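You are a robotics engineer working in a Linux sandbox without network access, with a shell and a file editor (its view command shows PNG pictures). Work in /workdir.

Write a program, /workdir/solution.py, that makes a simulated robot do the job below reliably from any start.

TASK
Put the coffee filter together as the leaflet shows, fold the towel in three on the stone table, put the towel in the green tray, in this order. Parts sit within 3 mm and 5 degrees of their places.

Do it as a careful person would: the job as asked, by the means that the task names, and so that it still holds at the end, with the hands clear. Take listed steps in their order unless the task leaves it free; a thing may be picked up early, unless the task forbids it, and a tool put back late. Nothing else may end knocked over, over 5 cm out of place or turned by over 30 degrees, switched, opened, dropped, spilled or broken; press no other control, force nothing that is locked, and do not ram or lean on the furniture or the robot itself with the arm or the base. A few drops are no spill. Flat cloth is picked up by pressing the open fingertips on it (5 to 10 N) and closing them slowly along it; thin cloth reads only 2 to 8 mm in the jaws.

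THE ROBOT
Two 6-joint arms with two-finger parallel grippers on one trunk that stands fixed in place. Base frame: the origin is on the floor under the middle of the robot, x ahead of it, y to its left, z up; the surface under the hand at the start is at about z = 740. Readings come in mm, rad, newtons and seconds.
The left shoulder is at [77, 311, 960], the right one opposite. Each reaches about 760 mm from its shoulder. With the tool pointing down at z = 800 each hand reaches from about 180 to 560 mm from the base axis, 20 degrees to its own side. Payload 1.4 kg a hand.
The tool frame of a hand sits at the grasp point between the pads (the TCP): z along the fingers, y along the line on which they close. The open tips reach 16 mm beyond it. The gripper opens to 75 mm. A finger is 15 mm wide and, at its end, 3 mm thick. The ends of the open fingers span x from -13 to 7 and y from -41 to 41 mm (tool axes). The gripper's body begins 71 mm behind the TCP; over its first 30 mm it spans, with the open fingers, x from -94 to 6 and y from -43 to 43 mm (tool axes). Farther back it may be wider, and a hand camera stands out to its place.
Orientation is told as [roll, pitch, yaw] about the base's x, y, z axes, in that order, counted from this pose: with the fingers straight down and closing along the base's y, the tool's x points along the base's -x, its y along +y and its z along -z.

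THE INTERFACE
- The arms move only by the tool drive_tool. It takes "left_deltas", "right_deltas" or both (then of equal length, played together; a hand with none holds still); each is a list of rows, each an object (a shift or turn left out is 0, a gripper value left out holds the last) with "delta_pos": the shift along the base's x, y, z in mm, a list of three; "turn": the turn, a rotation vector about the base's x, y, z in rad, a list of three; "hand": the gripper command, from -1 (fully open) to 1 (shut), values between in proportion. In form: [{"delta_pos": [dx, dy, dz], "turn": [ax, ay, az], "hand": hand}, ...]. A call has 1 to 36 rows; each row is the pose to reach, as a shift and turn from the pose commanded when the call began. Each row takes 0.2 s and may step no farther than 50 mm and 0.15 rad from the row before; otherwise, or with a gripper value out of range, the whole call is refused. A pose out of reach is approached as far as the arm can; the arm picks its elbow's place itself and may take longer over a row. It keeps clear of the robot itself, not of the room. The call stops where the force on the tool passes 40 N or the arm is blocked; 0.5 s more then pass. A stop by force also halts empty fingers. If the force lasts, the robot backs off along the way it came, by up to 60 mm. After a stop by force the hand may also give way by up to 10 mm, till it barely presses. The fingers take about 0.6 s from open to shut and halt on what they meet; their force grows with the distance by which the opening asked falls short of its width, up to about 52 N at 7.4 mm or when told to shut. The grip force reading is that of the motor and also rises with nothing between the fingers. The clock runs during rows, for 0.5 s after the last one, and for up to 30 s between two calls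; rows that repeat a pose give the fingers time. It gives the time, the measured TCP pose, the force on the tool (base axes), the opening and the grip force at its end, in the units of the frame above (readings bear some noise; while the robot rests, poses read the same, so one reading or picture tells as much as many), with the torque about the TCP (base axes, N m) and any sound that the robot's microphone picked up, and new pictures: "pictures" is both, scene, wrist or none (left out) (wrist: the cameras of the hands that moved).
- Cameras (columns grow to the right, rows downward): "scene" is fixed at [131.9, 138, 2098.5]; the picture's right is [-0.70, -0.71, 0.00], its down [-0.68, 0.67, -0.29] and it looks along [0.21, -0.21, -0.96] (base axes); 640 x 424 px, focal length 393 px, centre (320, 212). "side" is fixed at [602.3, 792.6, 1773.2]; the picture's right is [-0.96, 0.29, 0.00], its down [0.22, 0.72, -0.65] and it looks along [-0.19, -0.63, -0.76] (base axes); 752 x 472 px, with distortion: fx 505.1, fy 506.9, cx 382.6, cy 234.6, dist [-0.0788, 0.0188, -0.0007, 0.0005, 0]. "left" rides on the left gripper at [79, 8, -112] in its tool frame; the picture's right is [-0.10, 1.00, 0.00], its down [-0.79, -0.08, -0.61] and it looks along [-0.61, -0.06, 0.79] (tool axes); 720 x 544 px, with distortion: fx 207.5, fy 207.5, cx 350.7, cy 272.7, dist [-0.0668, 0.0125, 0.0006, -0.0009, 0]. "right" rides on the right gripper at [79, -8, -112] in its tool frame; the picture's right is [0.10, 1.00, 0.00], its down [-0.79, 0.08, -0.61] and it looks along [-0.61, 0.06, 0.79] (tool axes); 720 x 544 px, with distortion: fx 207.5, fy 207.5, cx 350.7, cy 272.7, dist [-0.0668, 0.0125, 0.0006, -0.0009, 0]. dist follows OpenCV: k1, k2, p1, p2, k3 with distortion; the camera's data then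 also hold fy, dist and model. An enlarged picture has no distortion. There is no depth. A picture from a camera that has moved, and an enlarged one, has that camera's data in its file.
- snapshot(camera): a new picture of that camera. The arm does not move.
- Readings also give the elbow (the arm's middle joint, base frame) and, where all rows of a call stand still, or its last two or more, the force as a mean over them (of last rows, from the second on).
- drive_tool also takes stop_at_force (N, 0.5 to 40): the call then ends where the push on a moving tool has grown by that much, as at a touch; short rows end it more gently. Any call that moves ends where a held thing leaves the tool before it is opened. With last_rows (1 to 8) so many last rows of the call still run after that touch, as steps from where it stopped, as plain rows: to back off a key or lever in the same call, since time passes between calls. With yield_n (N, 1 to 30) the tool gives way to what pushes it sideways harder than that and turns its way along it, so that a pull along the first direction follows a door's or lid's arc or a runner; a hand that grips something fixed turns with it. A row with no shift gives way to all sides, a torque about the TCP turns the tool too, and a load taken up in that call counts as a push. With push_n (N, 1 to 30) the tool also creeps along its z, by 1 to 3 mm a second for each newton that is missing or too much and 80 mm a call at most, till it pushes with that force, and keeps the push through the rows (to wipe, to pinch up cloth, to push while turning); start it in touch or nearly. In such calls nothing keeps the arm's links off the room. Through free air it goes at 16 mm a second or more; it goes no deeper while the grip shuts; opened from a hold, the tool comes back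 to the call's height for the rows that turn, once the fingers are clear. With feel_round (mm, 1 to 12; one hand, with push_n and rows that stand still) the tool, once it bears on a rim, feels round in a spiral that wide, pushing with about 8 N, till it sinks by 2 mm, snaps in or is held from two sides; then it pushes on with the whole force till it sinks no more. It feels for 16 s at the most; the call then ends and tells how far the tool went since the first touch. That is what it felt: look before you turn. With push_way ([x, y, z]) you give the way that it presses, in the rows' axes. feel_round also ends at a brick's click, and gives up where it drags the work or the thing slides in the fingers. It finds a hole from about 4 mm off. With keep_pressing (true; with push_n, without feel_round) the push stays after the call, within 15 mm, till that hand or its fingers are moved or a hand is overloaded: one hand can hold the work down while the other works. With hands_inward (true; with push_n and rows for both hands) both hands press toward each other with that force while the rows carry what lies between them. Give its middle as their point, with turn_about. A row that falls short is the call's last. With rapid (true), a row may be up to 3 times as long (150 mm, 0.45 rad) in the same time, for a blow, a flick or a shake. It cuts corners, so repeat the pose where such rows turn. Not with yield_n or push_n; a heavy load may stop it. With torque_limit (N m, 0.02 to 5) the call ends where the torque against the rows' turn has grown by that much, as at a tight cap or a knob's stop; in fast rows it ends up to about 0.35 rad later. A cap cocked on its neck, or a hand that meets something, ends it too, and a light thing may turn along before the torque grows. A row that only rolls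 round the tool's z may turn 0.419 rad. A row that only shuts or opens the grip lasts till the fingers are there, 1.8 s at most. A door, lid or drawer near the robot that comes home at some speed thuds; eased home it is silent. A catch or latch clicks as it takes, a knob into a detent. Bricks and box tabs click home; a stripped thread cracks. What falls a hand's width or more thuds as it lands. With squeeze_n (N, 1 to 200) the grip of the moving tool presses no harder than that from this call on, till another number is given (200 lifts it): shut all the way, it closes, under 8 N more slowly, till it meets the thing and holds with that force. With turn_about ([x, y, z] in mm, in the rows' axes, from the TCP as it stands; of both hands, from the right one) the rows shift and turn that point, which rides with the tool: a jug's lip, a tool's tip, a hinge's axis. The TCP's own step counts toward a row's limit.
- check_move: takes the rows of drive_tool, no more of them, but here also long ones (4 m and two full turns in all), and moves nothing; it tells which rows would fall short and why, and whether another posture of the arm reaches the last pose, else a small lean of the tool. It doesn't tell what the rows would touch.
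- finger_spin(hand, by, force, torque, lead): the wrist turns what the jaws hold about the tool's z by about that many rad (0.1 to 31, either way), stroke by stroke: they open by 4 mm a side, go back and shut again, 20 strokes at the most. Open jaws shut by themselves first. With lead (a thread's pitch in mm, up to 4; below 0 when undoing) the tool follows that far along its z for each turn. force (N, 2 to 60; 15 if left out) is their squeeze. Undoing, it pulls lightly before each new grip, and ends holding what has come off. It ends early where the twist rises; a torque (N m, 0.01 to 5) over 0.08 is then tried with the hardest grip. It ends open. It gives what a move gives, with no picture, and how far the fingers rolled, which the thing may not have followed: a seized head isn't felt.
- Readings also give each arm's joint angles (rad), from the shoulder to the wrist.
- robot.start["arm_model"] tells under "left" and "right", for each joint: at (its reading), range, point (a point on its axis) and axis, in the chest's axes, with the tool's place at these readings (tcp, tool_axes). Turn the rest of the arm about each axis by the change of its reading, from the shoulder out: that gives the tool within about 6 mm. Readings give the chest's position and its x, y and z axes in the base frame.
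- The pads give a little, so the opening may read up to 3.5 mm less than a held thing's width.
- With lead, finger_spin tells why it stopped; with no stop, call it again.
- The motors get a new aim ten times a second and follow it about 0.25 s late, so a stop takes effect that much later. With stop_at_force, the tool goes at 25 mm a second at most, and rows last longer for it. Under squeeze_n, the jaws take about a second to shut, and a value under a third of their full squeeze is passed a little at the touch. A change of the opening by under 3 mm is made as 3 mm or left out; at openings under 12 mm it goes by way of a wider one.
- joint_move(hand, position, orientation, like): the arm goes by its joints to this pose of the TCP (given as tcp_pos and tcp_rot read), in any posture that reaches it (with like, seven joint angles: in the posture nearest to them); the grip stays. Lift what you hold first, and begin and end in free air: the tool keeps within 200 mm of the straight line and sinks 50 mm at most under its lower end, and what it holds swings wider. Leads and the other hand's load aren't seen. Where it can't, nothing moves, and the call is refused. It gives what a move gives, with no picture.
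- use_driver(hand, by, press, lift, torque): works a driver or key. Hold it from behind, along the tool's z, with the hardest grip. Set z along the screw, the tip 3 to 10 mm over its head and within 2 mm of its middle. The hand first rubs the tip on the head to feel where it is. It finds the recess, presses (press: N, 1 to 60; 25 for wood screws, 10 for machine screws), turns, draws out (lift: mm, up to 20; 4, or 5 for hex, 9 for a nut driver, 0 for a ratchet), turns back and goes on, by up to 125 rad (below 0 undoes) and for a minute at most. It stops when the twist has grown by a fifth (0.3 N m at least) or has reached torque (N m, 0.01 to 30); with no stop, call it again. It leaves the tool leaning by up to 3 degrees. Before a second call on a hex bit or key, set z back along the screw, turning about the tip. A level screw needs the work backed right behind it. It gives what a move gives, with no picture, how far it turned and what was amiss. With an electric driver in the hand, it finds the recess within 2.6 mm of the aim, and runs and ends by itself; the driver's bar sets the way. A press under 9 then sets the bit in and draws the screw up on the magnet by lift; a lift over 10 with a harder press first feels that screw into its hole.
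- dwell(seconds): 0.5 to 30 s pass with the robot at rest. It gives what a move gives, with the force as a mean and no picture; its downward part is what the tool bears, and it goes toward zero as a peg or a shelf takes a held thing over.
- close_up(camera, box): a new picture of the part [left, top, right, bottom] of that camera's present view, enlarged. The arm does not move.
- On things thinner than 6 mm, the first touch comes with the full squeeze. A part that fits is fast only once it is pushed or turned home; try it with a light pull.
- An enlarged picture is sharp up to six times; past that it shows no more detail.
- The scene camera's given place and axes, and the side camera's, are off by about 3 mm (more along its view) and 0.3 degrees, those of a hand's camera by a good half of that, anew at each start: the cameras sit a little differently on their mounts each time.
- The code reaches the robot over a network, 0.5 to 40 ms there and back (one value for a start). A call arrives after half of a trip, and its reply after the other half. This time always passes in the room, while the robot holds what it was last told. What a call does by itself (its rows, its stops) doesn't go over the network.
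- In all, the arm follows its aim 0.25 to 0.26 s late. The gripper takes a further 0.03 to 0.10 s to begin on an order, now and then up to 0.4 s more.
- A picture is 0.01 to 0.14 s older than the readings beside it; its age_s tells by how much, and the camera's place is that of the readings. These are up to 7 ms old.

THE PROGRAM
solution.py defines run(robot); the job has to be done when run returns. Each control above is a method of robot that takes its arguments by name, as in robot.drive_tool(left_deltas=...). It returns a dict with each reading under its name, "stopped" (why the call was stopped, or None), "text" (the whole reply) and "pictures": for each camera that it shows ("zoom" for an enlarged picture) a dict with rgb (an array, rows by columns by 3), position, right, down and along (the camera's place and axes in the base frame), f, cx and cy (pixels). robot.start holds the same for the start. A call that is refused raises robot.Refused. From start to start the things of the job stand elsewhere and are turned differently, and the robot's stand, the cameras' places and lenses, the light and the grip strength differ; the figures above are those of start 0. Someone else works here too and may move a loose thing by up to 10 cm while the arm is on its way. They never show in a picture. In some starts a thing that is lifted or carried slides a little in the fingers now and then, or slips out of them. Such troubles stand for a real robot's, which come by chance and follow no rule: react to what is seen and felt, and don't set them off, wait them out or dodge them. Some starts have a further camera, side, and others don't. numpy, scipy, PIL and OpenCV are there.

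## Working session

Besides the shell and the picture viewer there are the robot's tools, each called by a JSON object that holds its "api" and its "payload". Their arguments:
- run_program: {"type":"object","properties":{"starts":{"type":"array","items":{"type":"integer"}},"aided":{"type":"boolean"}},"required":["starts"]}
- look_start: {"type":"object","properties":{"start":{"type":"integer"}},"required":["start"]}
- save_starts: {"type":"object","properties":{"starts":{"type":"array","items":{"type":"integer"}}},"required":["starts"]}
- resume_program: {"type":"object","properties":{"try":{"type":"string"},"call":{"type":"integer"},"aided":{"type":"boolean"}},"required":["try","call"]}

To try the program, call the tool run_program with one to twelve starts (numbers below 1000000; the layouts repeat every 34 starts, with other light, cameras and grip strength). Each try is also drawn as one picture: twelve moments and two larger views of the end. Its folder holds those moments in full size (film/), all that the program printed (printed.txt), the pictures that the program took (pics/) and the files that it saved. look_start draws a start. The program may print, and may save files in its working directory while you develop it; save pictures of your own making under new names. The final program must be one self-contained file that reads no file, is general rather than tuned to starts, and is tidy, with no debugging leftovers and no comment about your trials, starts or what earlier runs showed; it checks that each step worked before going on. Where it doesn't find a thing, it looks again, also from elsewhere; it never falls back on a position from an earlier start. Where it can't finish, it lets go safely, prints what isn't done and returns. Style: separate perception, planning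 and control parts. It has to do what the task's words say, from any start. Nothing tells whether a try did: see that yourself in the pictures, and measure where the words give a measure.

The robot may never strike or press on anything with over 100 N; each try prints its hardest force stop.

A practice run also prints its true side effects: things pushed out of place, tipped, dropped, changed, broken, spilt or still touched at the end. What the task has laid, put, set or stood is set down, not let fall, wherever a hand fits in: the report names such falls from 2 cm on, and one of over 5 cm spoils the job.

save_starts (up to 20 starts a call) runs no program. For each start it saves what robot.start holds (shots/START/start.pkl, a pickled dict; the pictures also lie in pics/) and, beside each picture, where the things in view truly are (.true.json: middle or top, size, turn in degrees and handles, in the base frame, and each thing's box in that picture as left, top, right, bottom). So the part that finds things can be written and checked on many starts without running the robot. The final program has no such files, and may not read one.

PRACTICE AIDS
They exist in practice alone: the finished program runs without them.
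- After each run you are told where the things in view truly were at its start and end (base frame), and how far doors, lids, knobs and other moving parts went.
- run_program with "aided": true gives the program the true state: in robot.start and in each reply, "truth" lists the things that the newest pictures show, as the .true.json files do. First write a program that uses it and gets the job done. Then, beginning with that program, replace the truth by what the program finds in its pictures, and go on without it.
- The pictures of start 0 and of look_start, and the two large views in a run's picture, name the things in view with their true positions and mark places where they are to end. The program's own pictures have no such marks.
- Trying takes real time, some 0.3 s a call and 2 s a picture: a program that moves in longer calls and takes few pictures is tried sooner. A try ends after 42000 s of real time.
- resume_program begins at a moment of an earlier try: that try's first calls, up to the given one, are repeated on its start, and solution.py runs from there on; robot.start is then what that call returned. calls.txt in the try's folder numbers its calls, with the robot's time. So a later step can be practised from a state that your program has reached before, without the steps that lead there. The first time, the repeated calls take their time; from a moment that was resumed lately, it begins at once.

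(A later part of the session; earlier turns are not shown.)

```bash
cd /workdir; cat src/fb_plan_towel.py
```

```text
# ======================================================================== planning: the towel

THIRD = TOWEL_LENGTH / 3
CORNER_HANG_Z, HEM_HANG_Z = TABLE_Z + 470, TABLE_Z + TOWEL_LENGTH + 5
NEAR, NARROW, SHORT_SPAN = -2 * THIRD, 195.0, TOWEL_WIDTH + 25
OTHER = {"left": "right", "right": "left"}


def hang_depth(span):
    """How far the towel hangs from two corners held this far apart."""
    return TOWEL_LENGTH if span < SHORT_SPAN else TOWEL_LENGTH * TOWEL_WIDTH / (span + 45)


class Pinch:
    """A pinch at the towel's outline.

    The inner finger lands on the cloth and stays there; the outer one lands beside the cloth, a little
    lower, and sweeps the edge up against it. A narrow tip is taken between both fingers.
    """

    GAP, BITE, ROLL, INSET = 8.0, 28.0, 0.06, 16.0

    def __init__(self, edge, yaw):
        self.edge, self.yaw = edge, yaw
        jaws = left_of(heading(yaw))
        if abs(edge.outward @ jaws) < 0.6:
            self.width, self.roll, self.sweep, self.xy = 62.0, 0.0, np.zeros(2), edge.point - 28 * edge.outward
        else:
            outer = np.sign(edge.outward @ jaws)
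            bite = self.BITE if edge.flat else 40.0
            self.width, self.roll = self.GAP + bite, -self.ROLL * outer
            self.sweep = -outer * jaws * self.width / 2 * edge.flat
            self.xy = edge.point - outer * jaws * (bite - self.GAP) / 2
            if edge.flat:
                self.xy = self.xy - edge.body * (STRIPE_INSET - self.INSET)

    def shifted(self, way):
        other = copy.copy(self)
        other.xy = self.xy + way
        return other

    def deeper(self):
        """The pinch for another try, farther into the cloth."""
        return self.shifted(-(6 if self.edge.flat else 12) * self.edge.outward)

    def at(self, z):
        return stance(self.xy, z, self.yaw, self.roll)

    def way(self):
        return [self.at(z) for z in (TRAVEL_Z, TABLE_Z + 45, TABLE_Z + 8)]


class TowelPlanner:
    """Chooses where to take the towel, and its ways over the lane between the tray and the board."""

    def __init__(self, room, rig):
        self.room, self.rig, self.arms = room, rig, rig.arms
        self.missed = []
        self.lane = self.find_lane()

    def fits(self, ways, step=np.inf, gap=-np.inf):
        route = Route(self.room, self.arms, ways, step)
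        return route.lack <= 0 and route.arm_gap > gap and (
            step == np.inf or route.arm_gap > 100 or self.rig.is_clear(route.paths()))

    def abreast(self, places, lane=None):
        """Ways of both hands side by side through places (along, aside, z, span)."""
        lane = lane or self.lane
        return {side: [stance(lane.point(along, aside + arm.sign * span / 2), z, lane.angle)
                       for along, aside, z, span in places] for side, arm in self.arms.items()}

    def through(self, side, places):
        """A way of one hand through places (xy, z), facing away from its shoulder."""
        return {side: [stance(xy, z, self.arms[side].kinematics.bearing(xy)) for xy, z in places]}

    def first_fit(self, choices, step=np.inf):
        ways = next((ways for ways in choices if self.fits(ways, step)), None)
        if ways is None:
            raise Failure("the hands have no room to lay the towel")
        return ways

    def find_lane(self):
        """The roomiest strip for the towel; its middle is where the far edge is to lie."""
        table, lanes = self.room.table, []
        along = np.arange(-2 * THIRD - 20, 21, 20.0)
        for far, aside, turn in itertools.product(range(45, 130, 20), range(-150, 151, 10), (0, -0.08, 0.08)):
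            lane = Rect(table.point(far, aside), table.angle + turn, 0, 0)
            points = lane.point(along, 0 * along)
            lane.width = 2 * min(self.room.tray.distance(points).min(), self.room.board.distance(points).min())
            if lane.width > TOWEL_WIDTH + 20:
                drawback = 0.25 * abs(lane.middle[1]) + 200 * abs(turn) + 0.3 * abs(far - 85)
                lanes.append((min(lane.width, 400) - drawback - max(lane.middle[0] - 575, 0), lane))
        span = NARROW
        places = (45, 0, HEM_HANG_Z, span), (10, 0, TABLE_Z, span + 40), (-2 * THIRD, 0, TABLE_Z, span)
        return next((lane for _, lane in sorted(lanes, key=by_worth, reverse=True)[:150]
                     if self.fits(self.abreast(places, lane))), None)

    def pinches(self, side, edge, exact=False):
        """The pinches that this hand can make at an edge, the best first."""
        arm, found = self.arms[side], []
        bearing = arm.kinematics.bearing(edge.point)
        slants = {0: 0.0} if exact or edge.flat else {0: 0.0, 0.5: 0.5, -0.5: 0.5}
        if edge.flat and not exact:
            slants[0.5 * np.sign(edge.outward @ left_of(edge.body))] = 0.4
        if edge.breadth < 36 and not edge.flat:
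            slants = {np.pi / 2: 0.0, np.pi / 2 + 0.4: 0.3, np.pi / 2 - 0.4: 0.3, 0: 0.6}
        for slant, flip in itertools.product(slants, (0, np.pi)):
            pinch = Pinch(edge, bearing + wrap(angle_of(edge.outward) - np.pi / 2 + slant + flip - bearing))
            fingers = pinch.xy + np.outer([-1, 1], left_of(heading(pinch.yaw))) * (pinch.width / 2 + 5)
            in_tray = self.room.tray.distance(fingers).max() < -10
            if abs(pinch.yaw - bearing) < 2.0 and (in_tray or self.room.floor_space(fingers).min() > 5):
                route = Route(self.room, self.arms, {side: [pinch.at(TABLE_Z)]}, np.inf)
                if route.lack <= 0:
                    tilt = route.tilts[side][-1]
                    skid = 22 * max(tilt - 0.15, 0) * heading(pinch.yaw)
                    found.append((tilt + slants[slant] + 0.2 * abs(pinch.yaw - bearing), pinch.shifted(-skid)))
        return [pinch for _, pinch in sorted(found, key=by_worth)]

    def pinch_at(self, side, edge, other=None):
        """The best pinch at an edge, or None. With the other hand's stance, one from which both can lift."""
        for pinch in self.pinches(side, edge):
            if self.fits({side: pinch.way()}, 60.0, 30.0) and (other is None or any(
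                    map(self.fits, self.gathers({side: pinch.at(TABLE_Z), OTHER[side]: other}, HEM_HANG_Z, 215)))):
                return pinch
        return None

    def first_pinch(self, cloth):
        """The hand and the pinch most likely to take the towel by one corner alone."""
        def worth(choice):
            side, edge = choice
            striped = any(norm(corner.point - edge.point) < 40 for corner in cloth.corners)
            far = norm(edge.point - self.arms[side].kinematics.base)
            return (edge.flat + 0.4 * striped - edge.breadth / 40 + norm(edge.point - cloth.middle) / 150
                    - max(far - 520, 0) / 200 + 0.2 * (side == "left")
                    - sum(norm(edge.point - point) < 30 for point in self.missed))

        for side, edge in sorted(itertools.product(SIDES, cloth.tips), key=worth, reverse=True):
            pinch = self.pinch_at(side, edge)
            if pinch:
                return side, pinch
        raise Failure("no hand can take the towel where it lies")

    def hem(self, cloth, sense):
        """A short edge that shows whole and points away from the robot (sense 1) or toward it (-1), or None."""
        return next((hem for hem in cloth.hems
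                     if sense * hem.frame.along @ self.lane.along > 0.8 and hem.overhang < 40), None)

    def hem_pinches(self, hem):
        """The untwisted pinches that can be made together at the corners of a hem that lies away from the robot."""
        pinches = {side: pinch for side, edge in hem.corners.items() for pinch in self.pinches(side, edge, True)
                   if abs(wrap(pinch.yaw - hem.frame.angle)) < 0.1}
        ways = {side: pinch.way() + [pinch.shifted(pinch.sweep).at(TABLE_Z)] for side, pinch in pinches.items()}
        return pinches if ways and self.fits(ways, 60.0) else {}

    def hem_pull(self, side, pinch):
        """The way on which one hand draws a hem by its corner to its place in the lane."""
        goal = self.lane.point(-20, self.arms[side].sign * (TOWEL_WIDTH / 2 - Pinch.BITE))
        return {side: [stance(goal, TABLE_Z + 14, self.lane.angle)]}

    def gathers(self, stances, z, span):
        """Ways from these stances up and round till the hands stand abreast; they differ in when the hands turn."""
        left, right = (stances[side] for side in SIDES)
        middle, apart = (left + right)[:2] / 2, (left - right)[:2]
        turn = wrap(self.lane.angle + np.pi / 2 - angle_of(apart))
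        level = max(left[2], right[2], TABLE_Z + 170)
        shares = (0.0, 0.2, 0.4, 0.6, 0.8, 1.0)
        for aside, *timing in itertools.product((0, -40, 40), *[(1.0, 0.3, 3.0)] * 2):
            ways = {}
            for (side, start), power in zip(stances.items(), timing):
                spread = self.arms[side].sign * unit(apart) * np.clip(NARROW - norm(apart), 0, 30) / 2
                ways[side] = [np.r_[start[:2] + spread, max(start[2], TABLE_Z + 70), start[3:]]]
                for u in shares:
                    width = max(norm(apart) + u * u * (span - norm(apart)), min(norm(apart) + 30 + 150 * u, NARROW))
                    half = heading(angle_of(apart) + u * turn) * width / 2
                    xy = middle + u * (self.lane.point(-90, aside) - middle) + self.arms[side].sign * half
                    yaw = start[3] + u ** power * (self.lane.angle - start[3])
                    ways[side].append(stance(xy, level + u * (z - level), yaw, (1 - u) * start[4]))
            yield ways

    def lays(self, span):
        """Ways that lay the towel toward the robot from two holds this far apart."""
        depth = hang_depth(span)
        nears = NEAR + np.arange(-25 * (span < SHORT_SPAN), 61, 28)
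        for near, low, aside, far in itertools.product(nears, (40, 100),
                                                       (0, -30, 30, -60, -90, -120), (130, 90, 45, 0)):
            yield self.abreast([(far, aside, TABLE_Z + depth + 20, span),
                                (near, aside, TABLE_Z + max(depth - 270, low), span)])

    def forward_lays(self, span):
        """Ways that lay the towel away from the robot, hanging by a short edge."""
        for length, near in itertools.product((360, 330, 300), range(-300, -149, 20)):
            yield self.abreast([(near, 0, HEM_HANG_Z + 15, span), (near + length, 0, TABLE_Z + 110, span)])

    @staticmethod
    def zigzag(hem, span):
        """The ways that fold the towel back to its near hem and forward again, a third each time."""
        frame = Rect(hem.frame.middle, hem.frame.angle + np.pi, 0, 0)
        places = (THIRD + 10, 228), (-5, 105), (35, 85), (80, 42), (THIRD - Pinch.INSET, 12)
        return {side: [stance(frame.point(along, sign * span / 2), TABLE_Z + height, wrap(frame.angle))
                       for along, height in places] for side, sign in zip(SIDES, (1, -1))}

    def lookouts(self, side, xy):
        """Places from which a free hand sees the table round a point."""
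        arm = self.arms[side]
        for aside, back in ((40, 0), (80, 20), (120, 50), (160, 90), (200, 130)):
            spot = xy + arm.sign * aside * self.lane.across - back * heading(arm.kinematics.bearing(xy))
            yield self.through(side, [(spot, TRAVEL_Z)])

    def tail_line(self, side):
        """Where one hand can let the towel hang, and where to it then draws it, away from the other hand."""
        arm, lines = self.arms[side], []
        for along, aside, angle in itertools.product(range(-160, 41, 40), range(-150, 61, 30), np.arange(1.4, 3, 0.25)):
            first = self.lane.point(along, arm.sign * aside)
            last = first + 285 * heading(self.lane.angle + arm.sign * angle)
            points = np.linspace(first, last, 7)
            space = min(self.room.floor_space(points[:5]).min() + 20, self.room.post_space(points).min() - 50,
                        -self.room.table.distance(last) - 10)
            reach = max(norm(first - self.arms[OTHER[side]].kinematics.base), norm(first - arm.kinematics.base) - 90)
            lines.append((2 * min(space, 100) - max(reach - 470, 0) - 20 * abs(angle - 2.1), first, last))
        for _, first, last in sorted(lines, key=by_worth, reverse=True)[:80]:
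            if self.fits(self.through(side, [(first, CORNER_HANG_Z), (last, TABLE_Z + 250), (last, TABLE_Z + 30)])):
                return first, last
        raise Failure("there is no room to draw the towel out")

    def next_pinch(self, cloth, stances, ages):
        """With the towel laid out from both hands: the hand that is to take a new corner and its pinch, or None.

        Best is a corner of the upper layer that shares a short edge with the one in the other hand.
        A hold that has come to nothing several times may be on several layers, and is given up.
        """
        def worth(choice):
            side, edge = choice
            way = stances[OTHER[side]][:2] - edge.point
            partners = unit(way) @ edge.outward < -0.85 and abs(norm(way) - TOWEL_WIDTH + 50) < 70
            return partners + edge.corner + 2 * uncovered[edge] + 0.1 * ages[side] + norm(way) / 800

        uncovered = {edge: cloth.uncovered(edge) for edge in cloth.corners
                     if min(norm(edge.point - hold[:2]) for hold in stances.values()) > 100}
        sides = [side for side in SIDES if ages[OTHER[side]] < max(3, ages[side] + 1)]
        for side, edge in sorted(itertools.product(sides, uncovered), key=worth, reverse=True):
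            pinch = self.pinch_at(side, edge, stances[OTHER[side]])
            if pinch:
                return side, pinch
        return None

    def tray_way(self, packet):
        """A hand, its pinch at one end of the folded towel, and its way on to the towel's place in the tray."""
        tray = self.room.tray
        for side, end in sorted(itertools.product(SIDES, (1, -1)), key=lambda choice: norm(
                packet.point(100 * choice[1], 0) + tray.middle - 2 * self.arms[choice[0]].kinematics.base)):
            edge = Edge(packet.point(end * TOWEL_WIDTH / 2, 0), end * packet.along)
            for pinch, sense, lean in itertools.product(self.pinches(side, edge, True), (-1, 1), (0, 0.25, 0.5)):
                draw = sense * tray.along * np.sign(tray.along @ self.lane.along)
                yaw = pinch.yaw + wrap(angle_of(draw) - angle_of(edge.outward))
                roll = lean * np.sign(left_of(heading(yaw)) @ (tray.middle - self.arms[side].kinematics.base))
                last, top = TOWEL_WIDTH / 2 - 32, TRAY_FLOOR_Z + TOWEL_WIDTH
                way = [stance(pinch.xy - 10 * edge.outward, TABLE_Z + 70, pinch.yaw),
                       stance(pinch.xy - 70 * edge.outward, top + 25, pinch.yaw)]
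                way += [stance(tray.middle + s * draw, z, yaw, share * roll) for s, z, share in (
                    (-150, top + 25, sense < 0), (-150, top - 20, sense < 0), (-110, top - 55, sense < 0),
                    (last - 25, TRAY_FLOOR_Z + 45, 0), (last, TRAY_FLOOR_Z + 14, 0))]
                if self.fits({side: pinch.way() + way}, 60.0):
                    return side, pinch, way
        raise Failure("no hand can take the towel to the tray")
```

```bash
cd /workdir; cat src/k_cloth.py src/h_job.py src/e_towel.py
```

```text
# ======================================================================== control: cloth

class ClothHands:
    """Pinching and carrying cloth."""

    def __init__(self, bench):
        self.bench, self.rig, self.arms = bench, bench.rig, bench.rig.arms

    def tip(self, side):
        position, axes = self.arms[side].pose
        return position + axes @ FINGERTIP

    def stance(self, side):
        return stance(self.tip(side), self.tip(side)[2], yaw_of(self.arms[side].aim[1]))

    def raised(self, side, z):
        """The hand's stance, at this height if that is higher."""
        here = self.stance(side)
        return np.r_[here[:2], max(here[2], z), here[3:]]

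    def span(self):
        return norm(self.tip("left") - self.tip("right"))

    def tension(self):
        """The pull between the hands, as the swing joints feel it, which have the least friction."""
        swings = {side: left_of(heading(arm.kinematics.bearing(self.tip(side)))) for side, arm in self.arms.items()}
        shares = np.array([swings[side] @ unit(self.tip(OTHER[side]) - self.tip(side))[:2] for side in SIDES])
        return shares @ [swings[side] @ self.arms[side].force[:2] for side in SIDES] / (shares @ shares)

    def holding(self, sides=SIDES):
        return [side for side in sides if 0.25 < self.arms[side].opening < 28]

    def carry(self, ways, step=40.0, openings=None, best_tilt=0.1, **options):
        """Follow the ways, also after the cloth has slipped; tells whether the hands got to the ends."""
        route = Route(self.bench.room, self.arms, ways, step, best_tilt)
        if route.lack > Route.MARGIN:
            raise Failure("there is no clear way for the hands")
        paths = route.paths(openings)
        for _ in range(4):
            if self.rig.play(paths, **options):
                return True
            if self.rig.stopped or not self.rig.cut_short:
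                break
            gaps = sum(np.linalg.norm([p for p, _, _ in path] - self.arms[side].pose[0], axis=1)
                       for side, path in paths.items())
            paths = {side: path[int(gaps.argmin()):] for side, path in paths.items()}
        return False

    def press(self, widths, shifts, squeeze):
        """Press the fingertips down while the fingers go through these openings."""
        for _ in range(4):
            self.rig.stand(widths, shifts, push_n=7.0, push_way=[0, 0, -1], squeeze_n=squeeze)
            if not self.rig.cut_short:
                break
            widths, shifts = {side: [0.0, 0.0] for side in widths}, None

    def close(self, pinches):
        """Close the fingers slowly along the cloth, and harder where it has not yet folded up between them."""
        self.rig.settle({side: self.arms[side].aim for side in pinches}, 2.0, 1)
        shares = np.r_[np.zeros(8), np.linspace(0, 1, 8)]
        self.press({side: pinch.width * (1 - shares) for side, pinch in pinches.items()},
                   {side: np.outer(np.r_[shares[1:], 1], at(pinch.sweep, 0)) for side, pinch in pinches.items()}, 15.0)
        stiff = [side for side in pinches if self.arms[side].opening > 8]
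        if stiff:
            self.press({side: [0.0] * 2 for side in stiff}, None, 32.0)

    def pinch(self, pinches):
        """Make the pinches; gives the hands that then hold cloth."""
        if not self.carry({side: pinch.way() for side, pinch in pinches.items()}, (45.0, 40.0, 14.0),
                          {side: pinch.width for side, pinch in pinches.items()}):
            self.rig.stand({side: [45.0] for side in pinches})
            return []
        self.close(pinches)
        return self.holding(pinches)

    def open_empty(self):
        """Open the hands that are shut on nothing, or on too little to be felt."""
        sides = [side for side in SIDES if self.arms[side].opening <= 0.25]
        if sides:
            self.rig.stand({side: [45.0] * 2 for side in sides})

    def let_go(self, sides, width=45.0):
        """Open the fingers and draw them up."""
        self.rig.stand({side: [width] * 2 for side in sides})
        ways = {side: [self.raised(side, z) for z in (self.tip(side)[2] + 25, TRAVEL_Z)] for side in sides}
        self.rig.play(Route(self.bench.room, self.arms, ways, (15.0, 45.0)).paths())


# ======================================================================== the job: common steps

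SAFE_Z = TRAVEL_Z + FINGERTIP[2]


class Bench:
    """The rig and what is known of the table."""

    def __init__(self, rig):
        self.rig = rig
        self.table, self.slabs, self.posts, self.table_colours = None, {}, [], {}

    @property
    def room(self):
        return Room(self.table, self.slab("tray"), self.slab("board"), self.posts)

    def slab(self, name):
        return Rect(self.slabs[name][:2], self.slabs[name][2], *SLABS[name][0])

    def find_again(self, view):
        """Follow the tray and the board to where a scene picture shows them; tells whether one has moved."""
        moved = False
        for name in SLABS:
            place = find_slab(view, name)
            if place is not None and self.slab(name).distance(Rect(place[:2], place[2], *SLABS[name][0]).corners()).max() > 5:
                self.slabs[name], moved = place, True
        return moved

    def rest_pose(self, side):
        arm = self.rig.arms[side]
        return at(arm.kinematics.base + [115, 30 * arm.sign], 1030), attitude(0.0, -0.35, 0.0)

    def way_up(self, side):
        """A pose straight above the hand, clear of all that stands on the table."""
        arm = self.rig.arms[side]
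        position, axes = arm.aim
        if position[2] >= SAFE_Z:
            return position, axes
        return np.array([max(position[0], 270.0), position[1], SAFE_Z]), axes

    def park(self, sides=SIDES):
        """Draw the hands back over the platform, out of the scene camera's view of the table."""
        for _ in range(4):
            away = [side for side in sides if norm(self.rig.arms[side].aim[0] - self.rest_pose(side)[0]) > 20]
            if not away or self.rig.move_all({side: [self.way_up(side), self.rest_pose(side)] for side in away}, 46.0):
                return
            self.part_hands()

    def part_hands(self):
        """Move the hands apart, each as far as it has room, when they are in each other's way."""
        apart = unit((self.rig.arms["left"].pose[0] - self.rig.arms["right"].pose[0]) * [1, 1, 0])
        for side, arm in self.rig.arms.items():
            position, axes = arm.pose
            way = 30 * arm.sign * apart + 8 * UP
            if self.table is None or self.room.ball_space(arm, arm_balls(arm, position + way, axes)) > 5:
                self.rig.shift(side, way)

    def survey_poses(self, side):
        """Varied hand poses from which the camera sees the tray and the board."""
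        arm = self.rig.arms[side]
        middle = np.mean([place[:2] for place in self.slabs.values()], axis=0)
        bearing = np.clip(arm.kinematics.bearing(middle), -0.85, 0.85)
        poses = []
        for swing, reach, z, tilt, turn in ((0.0, 290, 960, 0.05, 0.35), (-0.45, 330, 885, 0.0, -0.3),
                                            (-0.4, 420, 900, 0.0, 0.6), (-0.15, 510, 930, 0.4, 0.9),
                                            (0.1, 490, 940, 0.35, -0.1), (0.15, 400, 885, -0.1, -0.4),
                                            (0.1, 340, 900, 0.0, 0.8)):
            direction = bearing - arm.sign * swing
            position = at(arm.kinematics.base + reach * heading(direction), z)
            position[0] = max(position[0], 280.0)
            yaw = direction + arm.sign * turn
            tilt = max(tilt, arm.least_tilt(position, yaw, margin=0.15))
            if tilt < 1.0:
                poses.append((position, attitude(0.0, -tilt, yaw)))
        return poses

    def calibrate(self):
        """Find the tray and the board, and with them the errors of the arms and the scene camera."""
        rig = self.rig
        self.park()
        scene = rig.raw_picture("scene")
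        self.slabs = {name: find_slab(scene, name) for name in SLABS}
        shots = []
        for side in SIDES:
            arm = rig.arms[side]
            for pose in self.survey_poses(side):
                rig.move(side, *pose, step=46.0)
                view = rig.raw_picture(side)
                shots.append((view, side, arm.joints, arm.lean))
            self.table_colours[side] = np.median([table_colour(shot[0]) for shot in shots if shot[1] == side], axis=0)
            self.park([side])
        self.table_colours["scene"] = table_colour(scene)
        errors, rig.scene_error, self.slabs, misfit = calibrate(
            {side: arm.kinematics for side, arm in rig.arms.items()}, [scene], shots, self.slabs)
        for side, arm in rig.arms.items():
            arm.errors = errors[side]
            arm.aim = arm.pose
        self.table = table_frame(self.slab("tray"), self.slab("board"))
        return misfit, scene, shots


# ======================================================================== perception: the towel

STRIPE_INSET, FIRST_LINES = 21.5, (52.0, 57.5)


def towel_pattern(a, b, first):
    """The towel's redness a mm in from a long edge and b mm in from a short one, given the first cross line."""
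    lines = np.maximum(soft((4 - abs(wrap(a - 20, 40))) / 4), soft((4 - abs(wrap(b - first, 40))) / 4) * (b > 30))
    stripe = soft((7.5 - abs(b - STRIPE_INSET)) / 4)
    return np.maximum(0.52 * lines, stripe) * soft(a / 4) * soft(b / 4)


def redness(view, points, table=None):
    """How red the picture is at a map of points 1.5 mm apart, with broad red faces such as wood left out."""
    colours = Colours(view, table, 1.0)
    red = sample((colours.red + 0.4 * colours.blue) * soft((colours.relative[..., 0] - 0.25) / 0.15),
                 view.pixels(points))
    wood = cv2.dilate(cv2.morphologyEx((red > 0.14).astype(np.uint8), cv2.MORPH_OPEN, disc(15)), disc(4))
    return np.where(wood, 0, red).astype(np.float32)


def towel_mask(red, hidden=False):
    """The patch of a redness map that the towel's lines cover; hidden parts may join its pieces."""
    lines = cv2.morphologyEx((red > 0.3).astype(np.uint8), cv2.MORPH_OPEN, np.ones((2, 2), np.uint8))
    closed = cv2.morphologyEx(np.pad(lines, 25), cv2.MORPH_CLOSE, disc(19))[25:-25, 25:-25] > 0
    pieces = [blob & closed for blob in blobs(closed | hidden)] + [closed & False]
    return ndimage.binary_fill_holes(max(pieces, key=lambda piece: red[piece].sum()))


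def hang_length(view, tip, table):
    """How far the towel hangs below the fingertips, in a picture from the side."""
    aside, drop = np.meshgrid(np.arange(-120, 121, 1.5), np.arange(0, 500, 1.5))
    points = at(tip[:2] + aside[..., None] * left_of(unit((tip - view.position)[:2])), tip[2] - drop)
    return float(drop[towel_mask(redness(view, points, table))].max(initial=0))


def steps_from(mask, cell):
    """For each cell of a mask, the length in cells of the way to it from one of them."""
    steps, reached = np.zeros(mask.shape), np.zeros(mask.shape, np.uint8)
    reached[cell] = 1
    kernels = [cv2.getStructuringElement(shape, (3, 3)) for shape in (cv2.MORPH_CROSS, cv2.MORPH_RECT)]
    for count in itertools.count(1):
        grown = cv2.dilate(reached, kernels[count % 2]) & mask
        if np.array_equal(grown, reached):
            return steps
        steps[grown > reached], reached = count, grown


class Edge:
    """A place on the towel's outline, with the way out of the cloth there.

    breadth tells how blunt the outline is. At the end of a stripe, corner tells how well the pattern fits
    that of a flat corner, and body is the way from the short edge into the cloth.
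    """

    def __init__(self, point, outward, breadth=55.0, corner=None, body=None):
        self.point, self.outward, self.breadth = np.array(point, float), unit(outward), breadth
        self.striped, self.corner, self.body = corner is not None, corner or 0.0, body

    @property
    def flat(self):
        return self.corner > 0.66


class Stripe:
    """A visible piece of a dark stripe: its middle line, its ends on the outline, and how many ends are hidden."""

    def __init__(self, line, ends, hidden):
        self.ends, self.hidden, self.middle = ends, hidden, line.mean(axis=0)
        self.direction = np.linalg.svd(line - self.middle, full_matrices=False)[2][0]
        self.length = float(np.ptp(line @ self.direction))
        self.bend = float(np.percentile(abs((line - self.middle) @ left_of(self.direction)), 90))


class Hem:
    """A short edge that lies straight: a frame in its middle that points out of the cloth, and its visible corners.

    flaw is how much of its length is missing, as where a corner is turned over.
    """

    def __init__(self, stripe, cloth):
        outward = left_of(stripe.direction) * np.sign(left_of(stripe.direction) @ (stripe.middle - cloth.middle))
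        frame = Rect(stripe.middle + STRIPE_INSET * outward, angle_of(outward), 0, 0)
        along, across = frame.local(cloth.points).T
        self.overhang, self.corners, sides, self.flaw = float(along.max()), {}, [], 0.0
        for end in stripe.ends:
            sign = np.sign(end.outward @ frame.across)
            sides.append(sign * np.max(sign * across[abs(along + 72) < 30], initial=0))
            self.flaw += max(sign * (sides[-1] - frame.local(end.point)[1]) - 4, 0) + 10 * (not end.flat)
            self.corners[SIDES[int(sign < 0)]] = Edge(end.point, sign * frame.across, 55.0, end.corner, -outward)
        if len(sides) == 1:
            sides.append(sides[0] - np.sign(sides[0]) * TOWEL_WIDTH)
        self.flaw += max(TOWEL_WIDTH - 12 - np.ptp(sides), 0)
        self.frame = Rect(frame.point(0, np.mean(sides)), frame.angle, 0, np.ptp(sides))


class Cloth:
    """The towel as a picture shows it, mapped onto the table.

    ignore and hidden tell for points on the table where the towel cannot lie, and where it cannot be seen.
    """

    def __init__(self, view, middle, half, table, ignore, hidden):
        self.grid = Grid(middle, half, 1.5)
        points = self.grid.points()
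        self.red = redness(view, at(points, TABLE_Z + 2), table) * ~ignore(points)
        self.hidden = hidden(points) | ~view.sees(at(points, TABLE_Z), 3)
        self.mask = towel_mask(self.red, self.hidden)
        self.points, self.area = points[self.mask], self.mask.sum() * self.grid.step ** 2
        self.stripes, self.corners, self.tips, self.hems = [], [], [], []
        if self.area > 3000:
            self.middle = self.points.mean(axis=0)
            self.stripes = [self.stripe_along(line) for line in self.dark_lines()]
            self.corners = [end for stripe in self.stripes for end in stripe.ends if end.flat or end.breadth < 60]
            self.hems = [Hem(stripe, self) for stripe in self.stripes if stripe.ends and stripe.bend < 16
                         and len(stripe.ends) + stripe.hidden == 2 and stripe.length > 215 - 75 * stripe.hidden]
            self.tips = self.outline_tips()

    def is_folded(self):
        return True

    def box(self):
        """The smallest rectangle round the towel."""
        middle, size, angle = cv2.minAreaRect(self.points.astype(np.float32))
        return Rect(middle, np.radians(angle) + np.pi / 2 * (size[1] > size[0]), max(size), min(size))

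    def values(self, image, xy):
        xy = np.asarray(xy, float)
        return sample(image.astype(np.float32), self.grid.cells(xy.reshape(-1, xy.shape[-2], 2))).reshape(xy.shape[:-1])

    def dark_lines(self):
        """The middle line of each visible piece of the dark stripes."""
        dark = cv2.morphologyEx((self.mask & (self.red > 0.76)).astype(np.uint8), cv2.MORPH_OPEN, disc(1))
        for piece in blobs(dark):
            window = ndimage.find_objects(piece.astype(int))[0]
            mask, xy = piece[window].astype(np.uint8), self.grid.points()[window]
            if mask.sum() * self.grid.step ** 2 < 220:
                break
            steps = steps_from(mask, tuple(np.argwhere(mask)[0]))
            steps = steps_from(mask, np.unravel_index(steps.argmax(), steps.shape)) // 4
            line = np.array([xy[(steps == k) & (mask > 0)].mean(axis=0) for k in range(int(steps.max()) + 1)])
            if len(line) >= 6:
                yield line[2:-2]
            else:
                middle = xy[mask > 0].mean(axis=0)
                yield middle + np.outer([-1, 1], np.linalg.svd(xy[mask > 0] - middle, full_matrices=False)[2][0])

    def stripe_along(self, line):
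        points, ends, hidden = [line], [], 0
        for path in (line, line[::-1]):
            outward = unit(path[0] - path[min(8, len(path) - 1)])
            ray = path[0] + np.outer(np.arange(120), outward)
            dark, rim = np.argmax(self.values(self.red, ray) < 0.55), np.argmin(self.values(self.mask, ray) > 0.5)
            points.append(ray[[dark]])
            if rim - dark < (75 if len(line) > 25 else 25):
                end = self.corner_at(ray[dark if rim - dark < 8 else rim - 2], outward)
                if self.values(self.hidden, ray[:rim + 15]).any() and end.corner < 0.8:
                    hidden += 1
                else:
                    ends.append(end)
        return Stripe(np.concatenate(points), ends, hidden)

    def near(self, point):
        """The cloth round a point, and how broad it is there."""
        points = self.points[np.linalg.norm(self.points - point, axis=1) < 45]
        return points, len(points) * self.grid.step ** 2 / 45

    def pattern_fit(self, point, outward, size):
        """How well a square of this size fits a corner's pattern, with the stripe ending at the point.

        Also gives the side of the stripe on which the cloth then lies.
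        """
        a, b = (v.ravel() for v in np.meshgrid(np.arange(3.0, size, 2.5), np.r_[3:11:2.5, 33:size:2.5]))
        patterns = np.array([unit(red - red.mean()) for red in (towel_pattern(a, b, first) for first in FIRST_LINES)])
        poses = list(itertools.product((1, -1), np.arange(-0.2, 0.21, 3.5 / size), (-4, -2, 0, 2, 4), (-2, 0, 2)))
        hand, turn, inward, aside = np.array(poses, float).T[..., None]
        out = heading(angle_of(outward) + turn)
        xy = point - out * (a + inward)[..., None] + left_of(out) * (hand * (b - STRIPE_INSET + aside))[..., None]
        red = np.minimum(self.values(self.red, xy), 0.6)
        red -= red.mean(axis=1, keepdims=True)
        scores = (red @ patterns.T).max(axis=1) / (np.linalg.norm(red, axis=1) + 0.2)
        return float(scores.max()), left_of(outward) * hand[scores.argmax(), 0]

    def corner_at(self, point, outward):
        return Edge(point, outward, max(self.near(point)[1], 40), *self.pattern_fit(point, outward, 68))

    def uncovered(self, corner):
        """How far the pattern runs on from a corner unbroken by another layer, from 0 to 1."""
        return self.pattern_fit(corner.point, corner.outward, 130)[0]

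    def corner_near(self, point):
        """The corner that was seen at this point before, or None."""
        corners = [edge for edge in self.corners if norm(edge.point - point) < 70]
        return max(corners, key=lambda edge: edge.corner - norm(edge.point - point) / 200, default=None)

    def tip(self, direction):
        """The place that stands out farthest this way: a flat corner if one lies there."""
        point = self.points[np.argmax(self.points @ direction)]
        corners = [edge for edge in self.corners if edge.flat and norm(edge.point - point) < 42]
        if corners:
            return max(corners, key=lambda edge: edge.corner)
        points, breadth = self.near(point)
        return Edge(point, point - points.mean(axis=0), breadth)

    def outline_tips(self):
        """The places that stand out farthest, all round, as far as they are in plain view."""
        tips = []
        for tip in map(self.tip, heading(np.arange(16) * np.pi / 8)):
            in_view = tip.flat or not self.values(self.hidden, tip.point + 15 * heading(np.arange(8) * np.pi / 4)).any()
            if in_view and all(norm(tip.point - other.point) > 35 for other in tips):
                tips.append(tip)
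        return tips
```

```bash
cd /workdir; cat src/g_control.py src/f_plan.py src/a_head.py
```

```text
# ======================================================================== control

class Arm:
    """One arm: its readings, its true pose and an estimate of the pose last commanded."""

    FRICTION = np.array([0.0015, 0.005, 0.003, 0.013, 0.011, 0.013])

    def __init__(self, side, start):
        self.side, self.sign = side, 1.0 if side == "left" else -1.0
        self.kinematics = Kinematics(start["arm_model"][side], start["chest position"], start["chest axes"])
        self.errors = ArmErrors(self.kinematics)
        self.lean, self.lead, self.unsure = np.zeros(6), np.zeros(6), True
        self.read(start)
        self.aim = self.pose

    def read(self, reply):
        self.joints = np.array(reply[self.side + "_joint angles"], float)[Kinematics.JOINTS]
        self.read_pose = (np.array(reply[self.side + "_tcp_pos"], float), attitude(*reply[self.side + "_tcp_rot"]))
        self.opening = float(reply[self.side + "_opening"])
        self.force = np.array(reply[self.side + "_contact_force"], float)

    @property
    def angles(self):
        return self.joints + self.errors.shift(self.joints, self.lean)

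    @property
    def pose(self):
        return self.kinematics.forward(self.angles)

    def reaches(self, position, axes, margin=0.08):
        """For each pose, whether all joints keep this margin to the ends of their ranges."""
        q = self.kinematics.inverse(position, axes) - self.errors.values[:6]
        low, high = self.kinematics.limits.T
        bent = q[..., 2] > self.kinematics.straight_elbow + 0.2 + 2.5 * margin
        return bent & np.all((q > low + margin) & (q < high - margin), axis=-1)

    def angles_for(self, position, axes):
        """The true joint angles for a pose, with the fingers leaning outward where only that reaches."""
        hinge = at(-left_of(heading(self.kinematics.bearing(position))), 0)
        choices = Rotation.from_rotvec(np.arange(0.0, 1.0, 0.02)[:, None] * hinge).as_matrix() @ axes
        good = self.reaches(position, choices, 0.0)
        if not good.any():
            raise Failure(f"the {self.side} hand cannot reach {np.round(position).tolist()}")
        return self.kinematics.inverse(position, choices[good.argmax()])

    def reading_for(self, angles, lean):
        return angles - self.errors.shift(angles - self.errors.values[:6], lean)

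    def least_tilt(self, point, yaw, own=np.zeros(3), margin=0.08):
        """The least outward tilt at which the tool's point own reaches each point; inf if none does."""
        tilts = np.arange(0.0, 1.55, 0.05)
        axes = attitude(0.0, -tilts, np.asarray(yaw)[..., None])
        good = self.reaches(np.asarray(point)[..., None, :] - axes @ own, axes, margin)
        return np.where(good.any(-1), tilts[good.argmax(-1)], np.inf)

    def commands(self, path, reversal):
        """Joint commands along a path, each led by the friction that the joint will meet."""
        q, lean, lead, plan = self.angles, self.lean, self.lead, []
        for position, axes, _ in path:
            goal = self.angles_for(position, axes)
            new_lean = np.clip(lean + (goal - q) / (0.001 + 0.15 * self.FRICTION), -1, 1)
            lead = lead + reversal * (new_lean - lean) * self.FRICTION
            q, lean = goal, new_lean
            plan.append((self.reading_for(goal, lean) + lead, lean))
        return plan

    def arrived(self, command, lean, moved, plain):
        """Update the friction estimate after a call that ended at this command."""
        expected = lean * self.FRICTION
        surprise = command - self.joints - expected
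        odd = not plain or np.any(abs(surprise) > 0.02 + self.FRICTION)
        self.lean = lean
        self.lead = expected if odd or self.unsure else expected + np.where(moved, 0.5, 1.0) * surprise
        self.unsure = odd


def line(start, position=None, axes=None, opening=None, step=40.0, count=None):
    """Waypoints (position, axes, opening) on the straight way from start."""
    position = start[0] if position is None else np.asarray(position, float)
    turn = np.zeros(3) if axes is None else rotvec(axes @ start[1].T)
    count = count or int(max(1, np.ceil(norm(position - start[0]) / step), np.ceil(norm(turn) / 0.12)))
    return [(start[0] + (position - start[0]) * i / count, rotation(turn * i / count) @ start[1], opening)
            for i in range(1, count + 1)]


def through(start, poses, step=40.0):
    """Waypoints from start through poses given as (position, axes) or (position, axes, opening)."""
    path = []
    for pose in poses:
        path += line(path[-1] if path else start, *pose, step=step)
    return path


def stretched(path, count):
    """The same path in count waypoints."""
    poses = []
    for u in np.linspace(0, len(path) - 1, count + 1)[1:]:
        (p0, r0, _), (p1, r1, opening) = path[int(u)], path[int(np.ceil(u))]
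        poses.append((p0 + (p1 - p0) * (u % 1), rotation(rotvec(r1 @ r0.T) * (u % 1)) @ r0, opening))
    return poses


class Rig:
    """The robot's arms and cameras, in true poses."""

    def __init__(self, robot):
        self.robot = robot
        self.arms = {side: Arm(side, robot.start) for side in SIDES}
        self.scene_error = np.zeros(6)
        self.lenses = {name: View(robot.start["pictures"][name]) for name in SIDES + ("scene",)}
        for side, arm in self.arms.items():
            position, axes = arm.read_pose
            self.lenses[side] = self.lenses[side].moved(axes.T, -axes.T @ position)
        self.stopped, self.cut_short, self.still = None, False, True

    def take(self, reply):
        for arm in self.arms.values():
            arm.read(reply)
        self.cut_short = bool(reply["stopped"]) or "stopped in row" in reply["text"]
        self.stopped, self.still = reply["stopped"], False

    def rest(self):
        """Let the arms come to rest, so that a picture fits the readings."""
        if not self.still:
            self.take(self.robot.dwell(seconds=0.5))
            self.still = True

    @staticmethod
    def rows(arm, commands, openings):
        p0, r0 = arm.kinematics.forward(arm.joints + arm.lead)
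        rows = []
        for command, opening in zip(commands, openings):
            position, axes = arm.kinematics.forward(command)
            rows.append({"delta_pos": (position - p0).tolist(), "turn": rotvec(axes @ r0.T).tolist()})
            if opening is not None:
                rows[-1]["hand"] = float(np.clip(1 - 2 * opening / FULL_OPENING, -1, 1))
        return rows

    def schedule(self, paths, reversal):
        """For each arm (command, lean, opening) per row, with steps that are too long divided."""
        count = max(len(path) for path in paths.values())
        plans, parts = {}, np.ones(count, int)
        for side, path in paths.items():
            arm = self.arms[side]
            path = path + path[-1:] * (count - len(path))
            plans[side] = [(arm.joints + arm.lead, arm.lean, None)] + [
                (command, lean, point[2]) for (command, lean), point in zip(arm.commands(path, reversal), path)]
            poses = [arm.kinematics.forward(entry[0]) for entry in plans[side]]
            for i, ((p0, r0), (p1, r1)) in enumerate(zip(poses, poses[1:])):
                size = max(norm(p1 - p0) / 49, norm(rotvec(r1 @ r0.T)) / 0.147)
                parts[i] = max(parts[i], 1 if size < 1 else np.ceil(1.2 * size))
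        return {side: [(a[0] + (b[0] - a[0]) * (k + 1) / n, b[1], b[2])
                       for a, b, n in zip(plan, plan[1:], parts) for k in range(n)] for side, plan in plans.items()}

    def play(self, paths, reversal=1.0, **options):
        """Move the hands along their paths together; tells whether they got to the ends."""
        plans = self.schedule(paths, reversal)
        count, whole = len(next(iter(plans.values()))), True
        size = int(np.ceil(count / np.ceil(count / 36)))
        for first in range(0, count, size):
            chunks = {side: plan[first:first + size] for side, plan in plans.items()}
            before = {side: self.arms[side].joints for side in chunks}
            rows = {side + "_deltas": self.rows(self.arms[side], [c[0] for c in chunk], [c[2] for c in chunk])
                    for side, chunk in chunks.items()}
            self.take(self.robot.drive_tool(**rows, **options))
            for side, chunk in chunks.items():
                arm = self.arms[side]
                gaps = [norm(entry[0] - arm.joints) for entry in chunk]
                short = self.cut_short or norm(arm.kinematics.forward(chunk[-1][0])[0] - arm.read_pose[0]) > 25
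                command, lean, _ = chunk[int(np.argmin(gaps))] if short else chunk[-1]
                arm.arrived(command, lean, abs(arm.joints - before[side]) > 0.003, not short)
                whole &= not short
            if not whole:
                break
        for side, path in paths.items():
            self.arms[side].aim = path[-1][:2] if whole else self.arms[side].pose
        return whole

    def move(self, side, position=None, axes=None, opening=None, step=40.0, **options):
        return self.play({side: line(self.arms[side].aim, position, axes, opening, step)}, **options)

    def move_all(self, poses, step=40.0, **options):
        """Take several hands through their poses, in step with each other from pose to pose."""
        paths = {side: [] for side in poses}
        for goals in zip(*poses.values()):
            starts = {side: paths[side][-1] if paths[side] else self.arms[side].aim for side in poses}
            count = max(len(line(starts[side], *goal, step=step)) for side, goal in zip(poses, goals))
            for side, goal in zip(poses, goals):
                paths[side] += line(starts[side], *goal, count=count)
        return self.play(paths, **options)

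    def settle(self, poses, tolerance=1.5, tries=3):
        """Work off what friction has left between the hands and their poses."""
        for _ in range(tries):
            paths = {}
            for side, (position, axes) in poses.items():
                p, r = self.arms[side].pose
                if norm(p - position) > tolerance or norm(rotvec(r @ axes.T)) > 0.012 * tolerance:
                    self.arms[side].unsure = True
                    self.arms[side].lead = self.arms[side].lean * Arm.FRICTION
                    paths[side] = line((p, r), position, axes, step=15.0)
            if not paths:
                break
            self.play(paths, reversal=0.75)

    def shift(self, side, way, **options):
        """Move a hand by this much from where it truly is, without turning it."""
        start = self.arms[side].pose
        return self.play({side: line(start, start[0] + way, step=10.0)}, **options)

    def nudge(self, side, own, goal, tolerance, tries=4):
        """Bring the tool's point own to the goal with the three stiff joints alone."""
        arm = self.arms[side]
        for attempt in range(tries):
            self.rest()
            position, axes, points, hinges = arm.kinematics.chain(arm.angles)
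            point = position + axes @ own
            if norm((goal - point) * [1, 1, 0.6]) < tolerance:
                break
            step = np.linalg.solve(np.cross(hinges[:3], point - points[:3]).T, goal - point)
            self.play({side: [(*arm.kinematics.forward(arm.angles + np.r_[step, 0, 0, 0]), None)]},
                      reversal=0.7 if attempt == 0 else 0.35)

    def stand(self, openings, shifts=None, **options):
        """Work the fingers through these openings (None holds), with no step of the arms but these small shifts."""
        rows = {side + "_deltas": [{} if w is None else {"hand": float(np.clip(1 - 2 * w / FULL_OPENING, -1, 1))}
                                   for w in widths] for side, widths in openings.items()}
        for side in shifts or ():
            for row, shift in zip(rows[side + "_deltas"], shifts[side]):
                row["delta_pos"] = shift.tolist()
        self.take(self.robot.drive_tool(**rows, **options))
        if "push_n" in options:
            for side in openings:
                arm = self.arms[side]
                arm.aim, arm.unsure = arm.pose, True

    def is_clear(self, paths):
        """Whether the robot itself finds these paths free and in reach."""
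        rows = {}
        for side, path in paths.items():
            arm = self.arms[side]
            commands = [command for command, _ in arm.commands(path[::-1][::1 + len(path) // 36][::-1], 0.0)]
            rows[side + "_deltas"] = self.rows(arm, commands, [None] * len(commands))
        return "short" not in self.robot.check_move(**rows)["text"]

    def true_view(self, camera, view):
        if camera == "scene":
            return correct_scene(view, self.scene_error)
        arm = self.arms[camera]
        return arm.errors.correct(view, arm.joints, arm.lean)

    def lens(self, camera):
        """A camera as it now truly stands, without a new picture."""
        if camera == "scene":
            return self.true_view(camera, self.lenses[camera])
        position, axes = self.arms[camera].read_pose
        return self.true_view(camera, self.lenses[camera].moved(axes, position))

    def raw_picture(self, camera):
        self.rest()
        return View(self.robot.snapshot(camera=camera)["pictures"][camera])

    def picture(self, camera):
        return self.true_view(camera, self.raw_picture(camera))

    def close_up(self, camera, points):
        """An enlarged picture that holds these points, as far as the camera sees them."""
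        self.rest()
        lens = self.lens(camera)
        pixels = np.clip(lens.project(points), 0, lens.size)
        low, high = pixels.min(0), pixels.max(0)
        half = lens.size * np.clip(np.max((high - low) / lens.size), 1 / 6, 0.95) / 2
        middle = np.clip((low + high) / 2, half, lens.size - half)
        box = [int(round(v)) for v in np.r_[middle - half, middle + half]]
        return self.true_view(camera, View(self.robot.close_up(camera=camera, box=box)["pictures"]["zoom"]))


def around(point, radius):
    """Points that bound a ball."""
    return np.asarray(point, float) + radius * np.r_[np.eye(3), -np.eye(3)]


# ======================================================================== planning: ways for the hands

CAMERA = np.array([79.0, 0.0, -112.0])
HAND_BALLS = np.array([(-3, 0, 5), (-25, 0, -30), (-42, 0, -114), CAMERA, (-44, 0, -150), (-44, 0, -200),
                       (-44, 0, -240)], float)
BALL_RADII = np.array([30, 35, 65, 28, 42, 45, 45, 40, 40, 40, 40, 42], float)
TRAVEL_Z = 935.0


def arm_balls(arm, position, axes):
    """The middles of the balls that cover the hand, its camera and the forearm."""
    hand = position[..., None, :] + np.swapaxes(axes @ HAND_BALLS.T, -1, -2)
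    return np.concatenate([hand, arm.kinematics.forearm(position, axes)], axis=-2)


def arm_gap(arms, poses):
    """The least gap between the arms in these poses; an arm without poses stays where it is."""
    left, right = (arm_balls(arms[side], *poses.get(side, arms[side].aim)) for side in SIDES)
    gaps = np.linalg.norm(left[..., None, :] - right[..., None, :, :], axis=-1) - BALL_RADII - BALL_RADII[:, None]
    return np.nanmin(gaps)


def behind_arms(arms, eye, xy):
    """Which points on the table the arms hide from an eye."""
    rays = at(xy, TABLE_Z) - eye
    rays /= np.linalg.norm(rays, axis=-1, keepdims=True)
    hidden = np.zeros(rays.shape[:-1], bool)
    for arm in arms:
        for ball, radius in zip(arm_balls(arm, *arm.pose) - eye, BALL_RADII):
            hidden |= rays @ ball > np.sqrt(ball @ ball - radius ** 2)
    return hidden


def outside(*excesses):
    """The distance from a box, given by how far a point lies beyond each of its faces."""
    excess = np.array(np.broadcast_arrays(*excesses))
    return np.linalg.norm(np.maximum(excess, 0), axis=0) + np.minimum(excess.max(axis=0), 0)


def table_frame(tray, board):
    """The part of the table that may be used. The tray and the board stand side by side along its front edge."""
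    frame = Rect((tray.middle + board.middle) / 2, angle_of(board.middle - tray.middle) - np.pi / 2, 0, 0)
    return Rect(frame.point(65, 0), frame.angle, 500, norm(board.middle - tray.middle) + 500)


class Room:
    """The space on and over the table. Posts are what stands up from it: x, y, radius and top."""

    def __init__(self, table, tray, board, posts):
        self.table, self.tray, self.board, self.posts = table, tray, board, list(posts)

    def floor_space(self, xy):
        """How far points on the table are from its bounds and from all that stands on it."""
        return np.min([-self.table.distance(xy), self.tray.distance(xy), self.board.distance(xy),
                       self.post_space(xy)], axis=0)

    def post_space(self, xy):
        return np.min([np.linalg.norm(xy[..., :2] - post[:2], axis=-1) - post[2] for post in self.posts], axis=0)

    def ball_space(self, arm, balls):
        """The least gap between an arm's balls and the table, leaflet, walls, own stand and posts."""
        x, y, z = np.moveaxis(balls, -1, 0)
        along, across = np.moveaxis(self.table.local(balls), -1, 0)
        gaps = [z - TABLE_Z + 1000 * (np.arange(len(BALL_RADII)) < 2), 470 - along, outside(265 - along, z - 1020),
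                across + self.table.width / 2 + 15, outside(x - 150, abs(y) - 420, z - 850)]
        for px, py, radius, top in self.posts + [(*arm.kinematics.base, 62.0, 1000.0)]:
            gaps.append(outside(np.hypot(x - px, y - py) - radius, z - top))
        return np.min(np.min(gaps, axis=0) - BALL_RADII, axis=-1)


def stance(xy, z, yaw, roll=0.0):
    """Where the fingertips are, and how the hand is turned and rolled; its tilt is left to the planner."""
    return np.array([xy[0], xy[1], z, yaw, roll], float)


class Route:
    """Tool poses that take the fingertips of one or both hands, in step, through their stances.

    lack is the most by which a pose falls short of room or reach. With an endless step only the
    stances themselves are judged.
    """

    TILTS = np.arange(-0.5, 1.31, 0.05)
    MARGIN = 14.0

    def __init__(self, room, arms, ways, step=45.0, best_tilt=0.1):
        self.room, self.arms, self.best_tilt = room, arms, best_tilt
        rows, first_tilts = {}, {}
        for side in ways:
            position, axes = arms[side].aim
            roll, pitch, yaw = Rotation.from_matrix(axes * [-1, 1, -1]).as_euler("xyz")
            rows[side], first_tilts[side] = [np.r_[position + axes @ FINGERTIP, yaw, roll]], -pitch
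        for goals, size in zip(zip(*ways.values()), np.broadcast_to(step, len(next(iter(ways.values()))))):
            moves = [goal - rows[side][-1] for side, goal in zip(ways, goals)]
            count = int(np.ceil(max(max(norm(move[:3]) / size, 375 * norm(move[3:]) / size, 0.5) for move in moves)))
            for side, move in zip(ways, moves):
                rows[side] += [rows[side][-1] + move * (i + 1) / count for i in range(count)]
        self.poses, self.tilts, self.lack = {}, {}, 0.0
        for side in ways:
            self.choose_tilts(side, np.array(rows[side][1:]), first_tilts[side], 1000 / np.max(step))
        self.arm_gap = arm_gap(arms, self.poses)
        self.lack = max(self.lack, min(self.MARGIN + 3, arm_gap(arms, {}) - 3) - self.arm_gap)

    def choose_tilts(self, side, stances, first, stiffness):
        """The smoothest outward tilts near the best one with which the arm reaches the stances and keeps clear."""
        arm = self.arms[side]
        axes = attitude(stances[:, 4:], -self.TILTS, stances[:, 3:4])
        positions = stances[:, None, :3] - axes @ FINGERTIP
        lack = np.nan_to_num(np.maximum(self.MARGIN - self.room.ball_space(arm, arm_balls(arm, positions, axes)), 0))
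        lack += 3.0 * ~arm.reaches(positions, axes) + 100.0 * ~arm.reaches(positions, axes, 0.0)
        change = stiffness * (self.TILTS[:, None] - self.TILTS) ** 2
        total, links = stiffness * (self.TILTS - first) ** 2, []
        for cost in 10 * lack + abs(self.TILTS - self.best_tilt):
            links.append(np.argmin(total + change, axis=1))
            total = np.min(total + change, axis=1) + cost
        chosen = [int(total.argmin())]
        for link in links[:0:-1]:
            chosen.insert(0, link[chosen[0]])
        index = np.arange(len(stances)), np.array(chosen)
        self.poses[side], self.tilts[side] = (positions[index], axes[index]), self.TILTS[chosen]
        self.lack = max(self.lack, float(lack[index].max()))

    def paths(self, openings=None):
        return {side: [(p, r, openings and openings[side]) for p, r in zip(*poses)]
                for side, poses in self.poses.items()}
"""Assemble the coffee filter, fold the towel in three and lay it in the green tray.

Lengths are in mm, angles in rad, and places in the robot's base frame.
"""
import copy
import itertools

import cv2
import numpy as np
from scipy import ndimage
from scipy.spatial.transform import Rotation

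TABLE_Z = 740.0
BOARD_SIZE, BOARD_Z = (300.0, 130.0), TABLE_Z + 8
TRAY_SIZE, TRAY_RIM_Z, TRAY_FLOOR_Z = (340.0, 180.0), TABLE_Z + 22, TABLE_Z + 4
TOWEL_LENGTH, TOWEL_WIDTH = 380.0, 280.0
FULL_OPENING, FINGERTIP = 75.0, np.array([-3.0, 0.0, 16.0])
SIDES = ("left", "right")
UP = np.array([0.0, 0.0, 1.0])


class Failure(Exception):
    """A step could not be done."""
```

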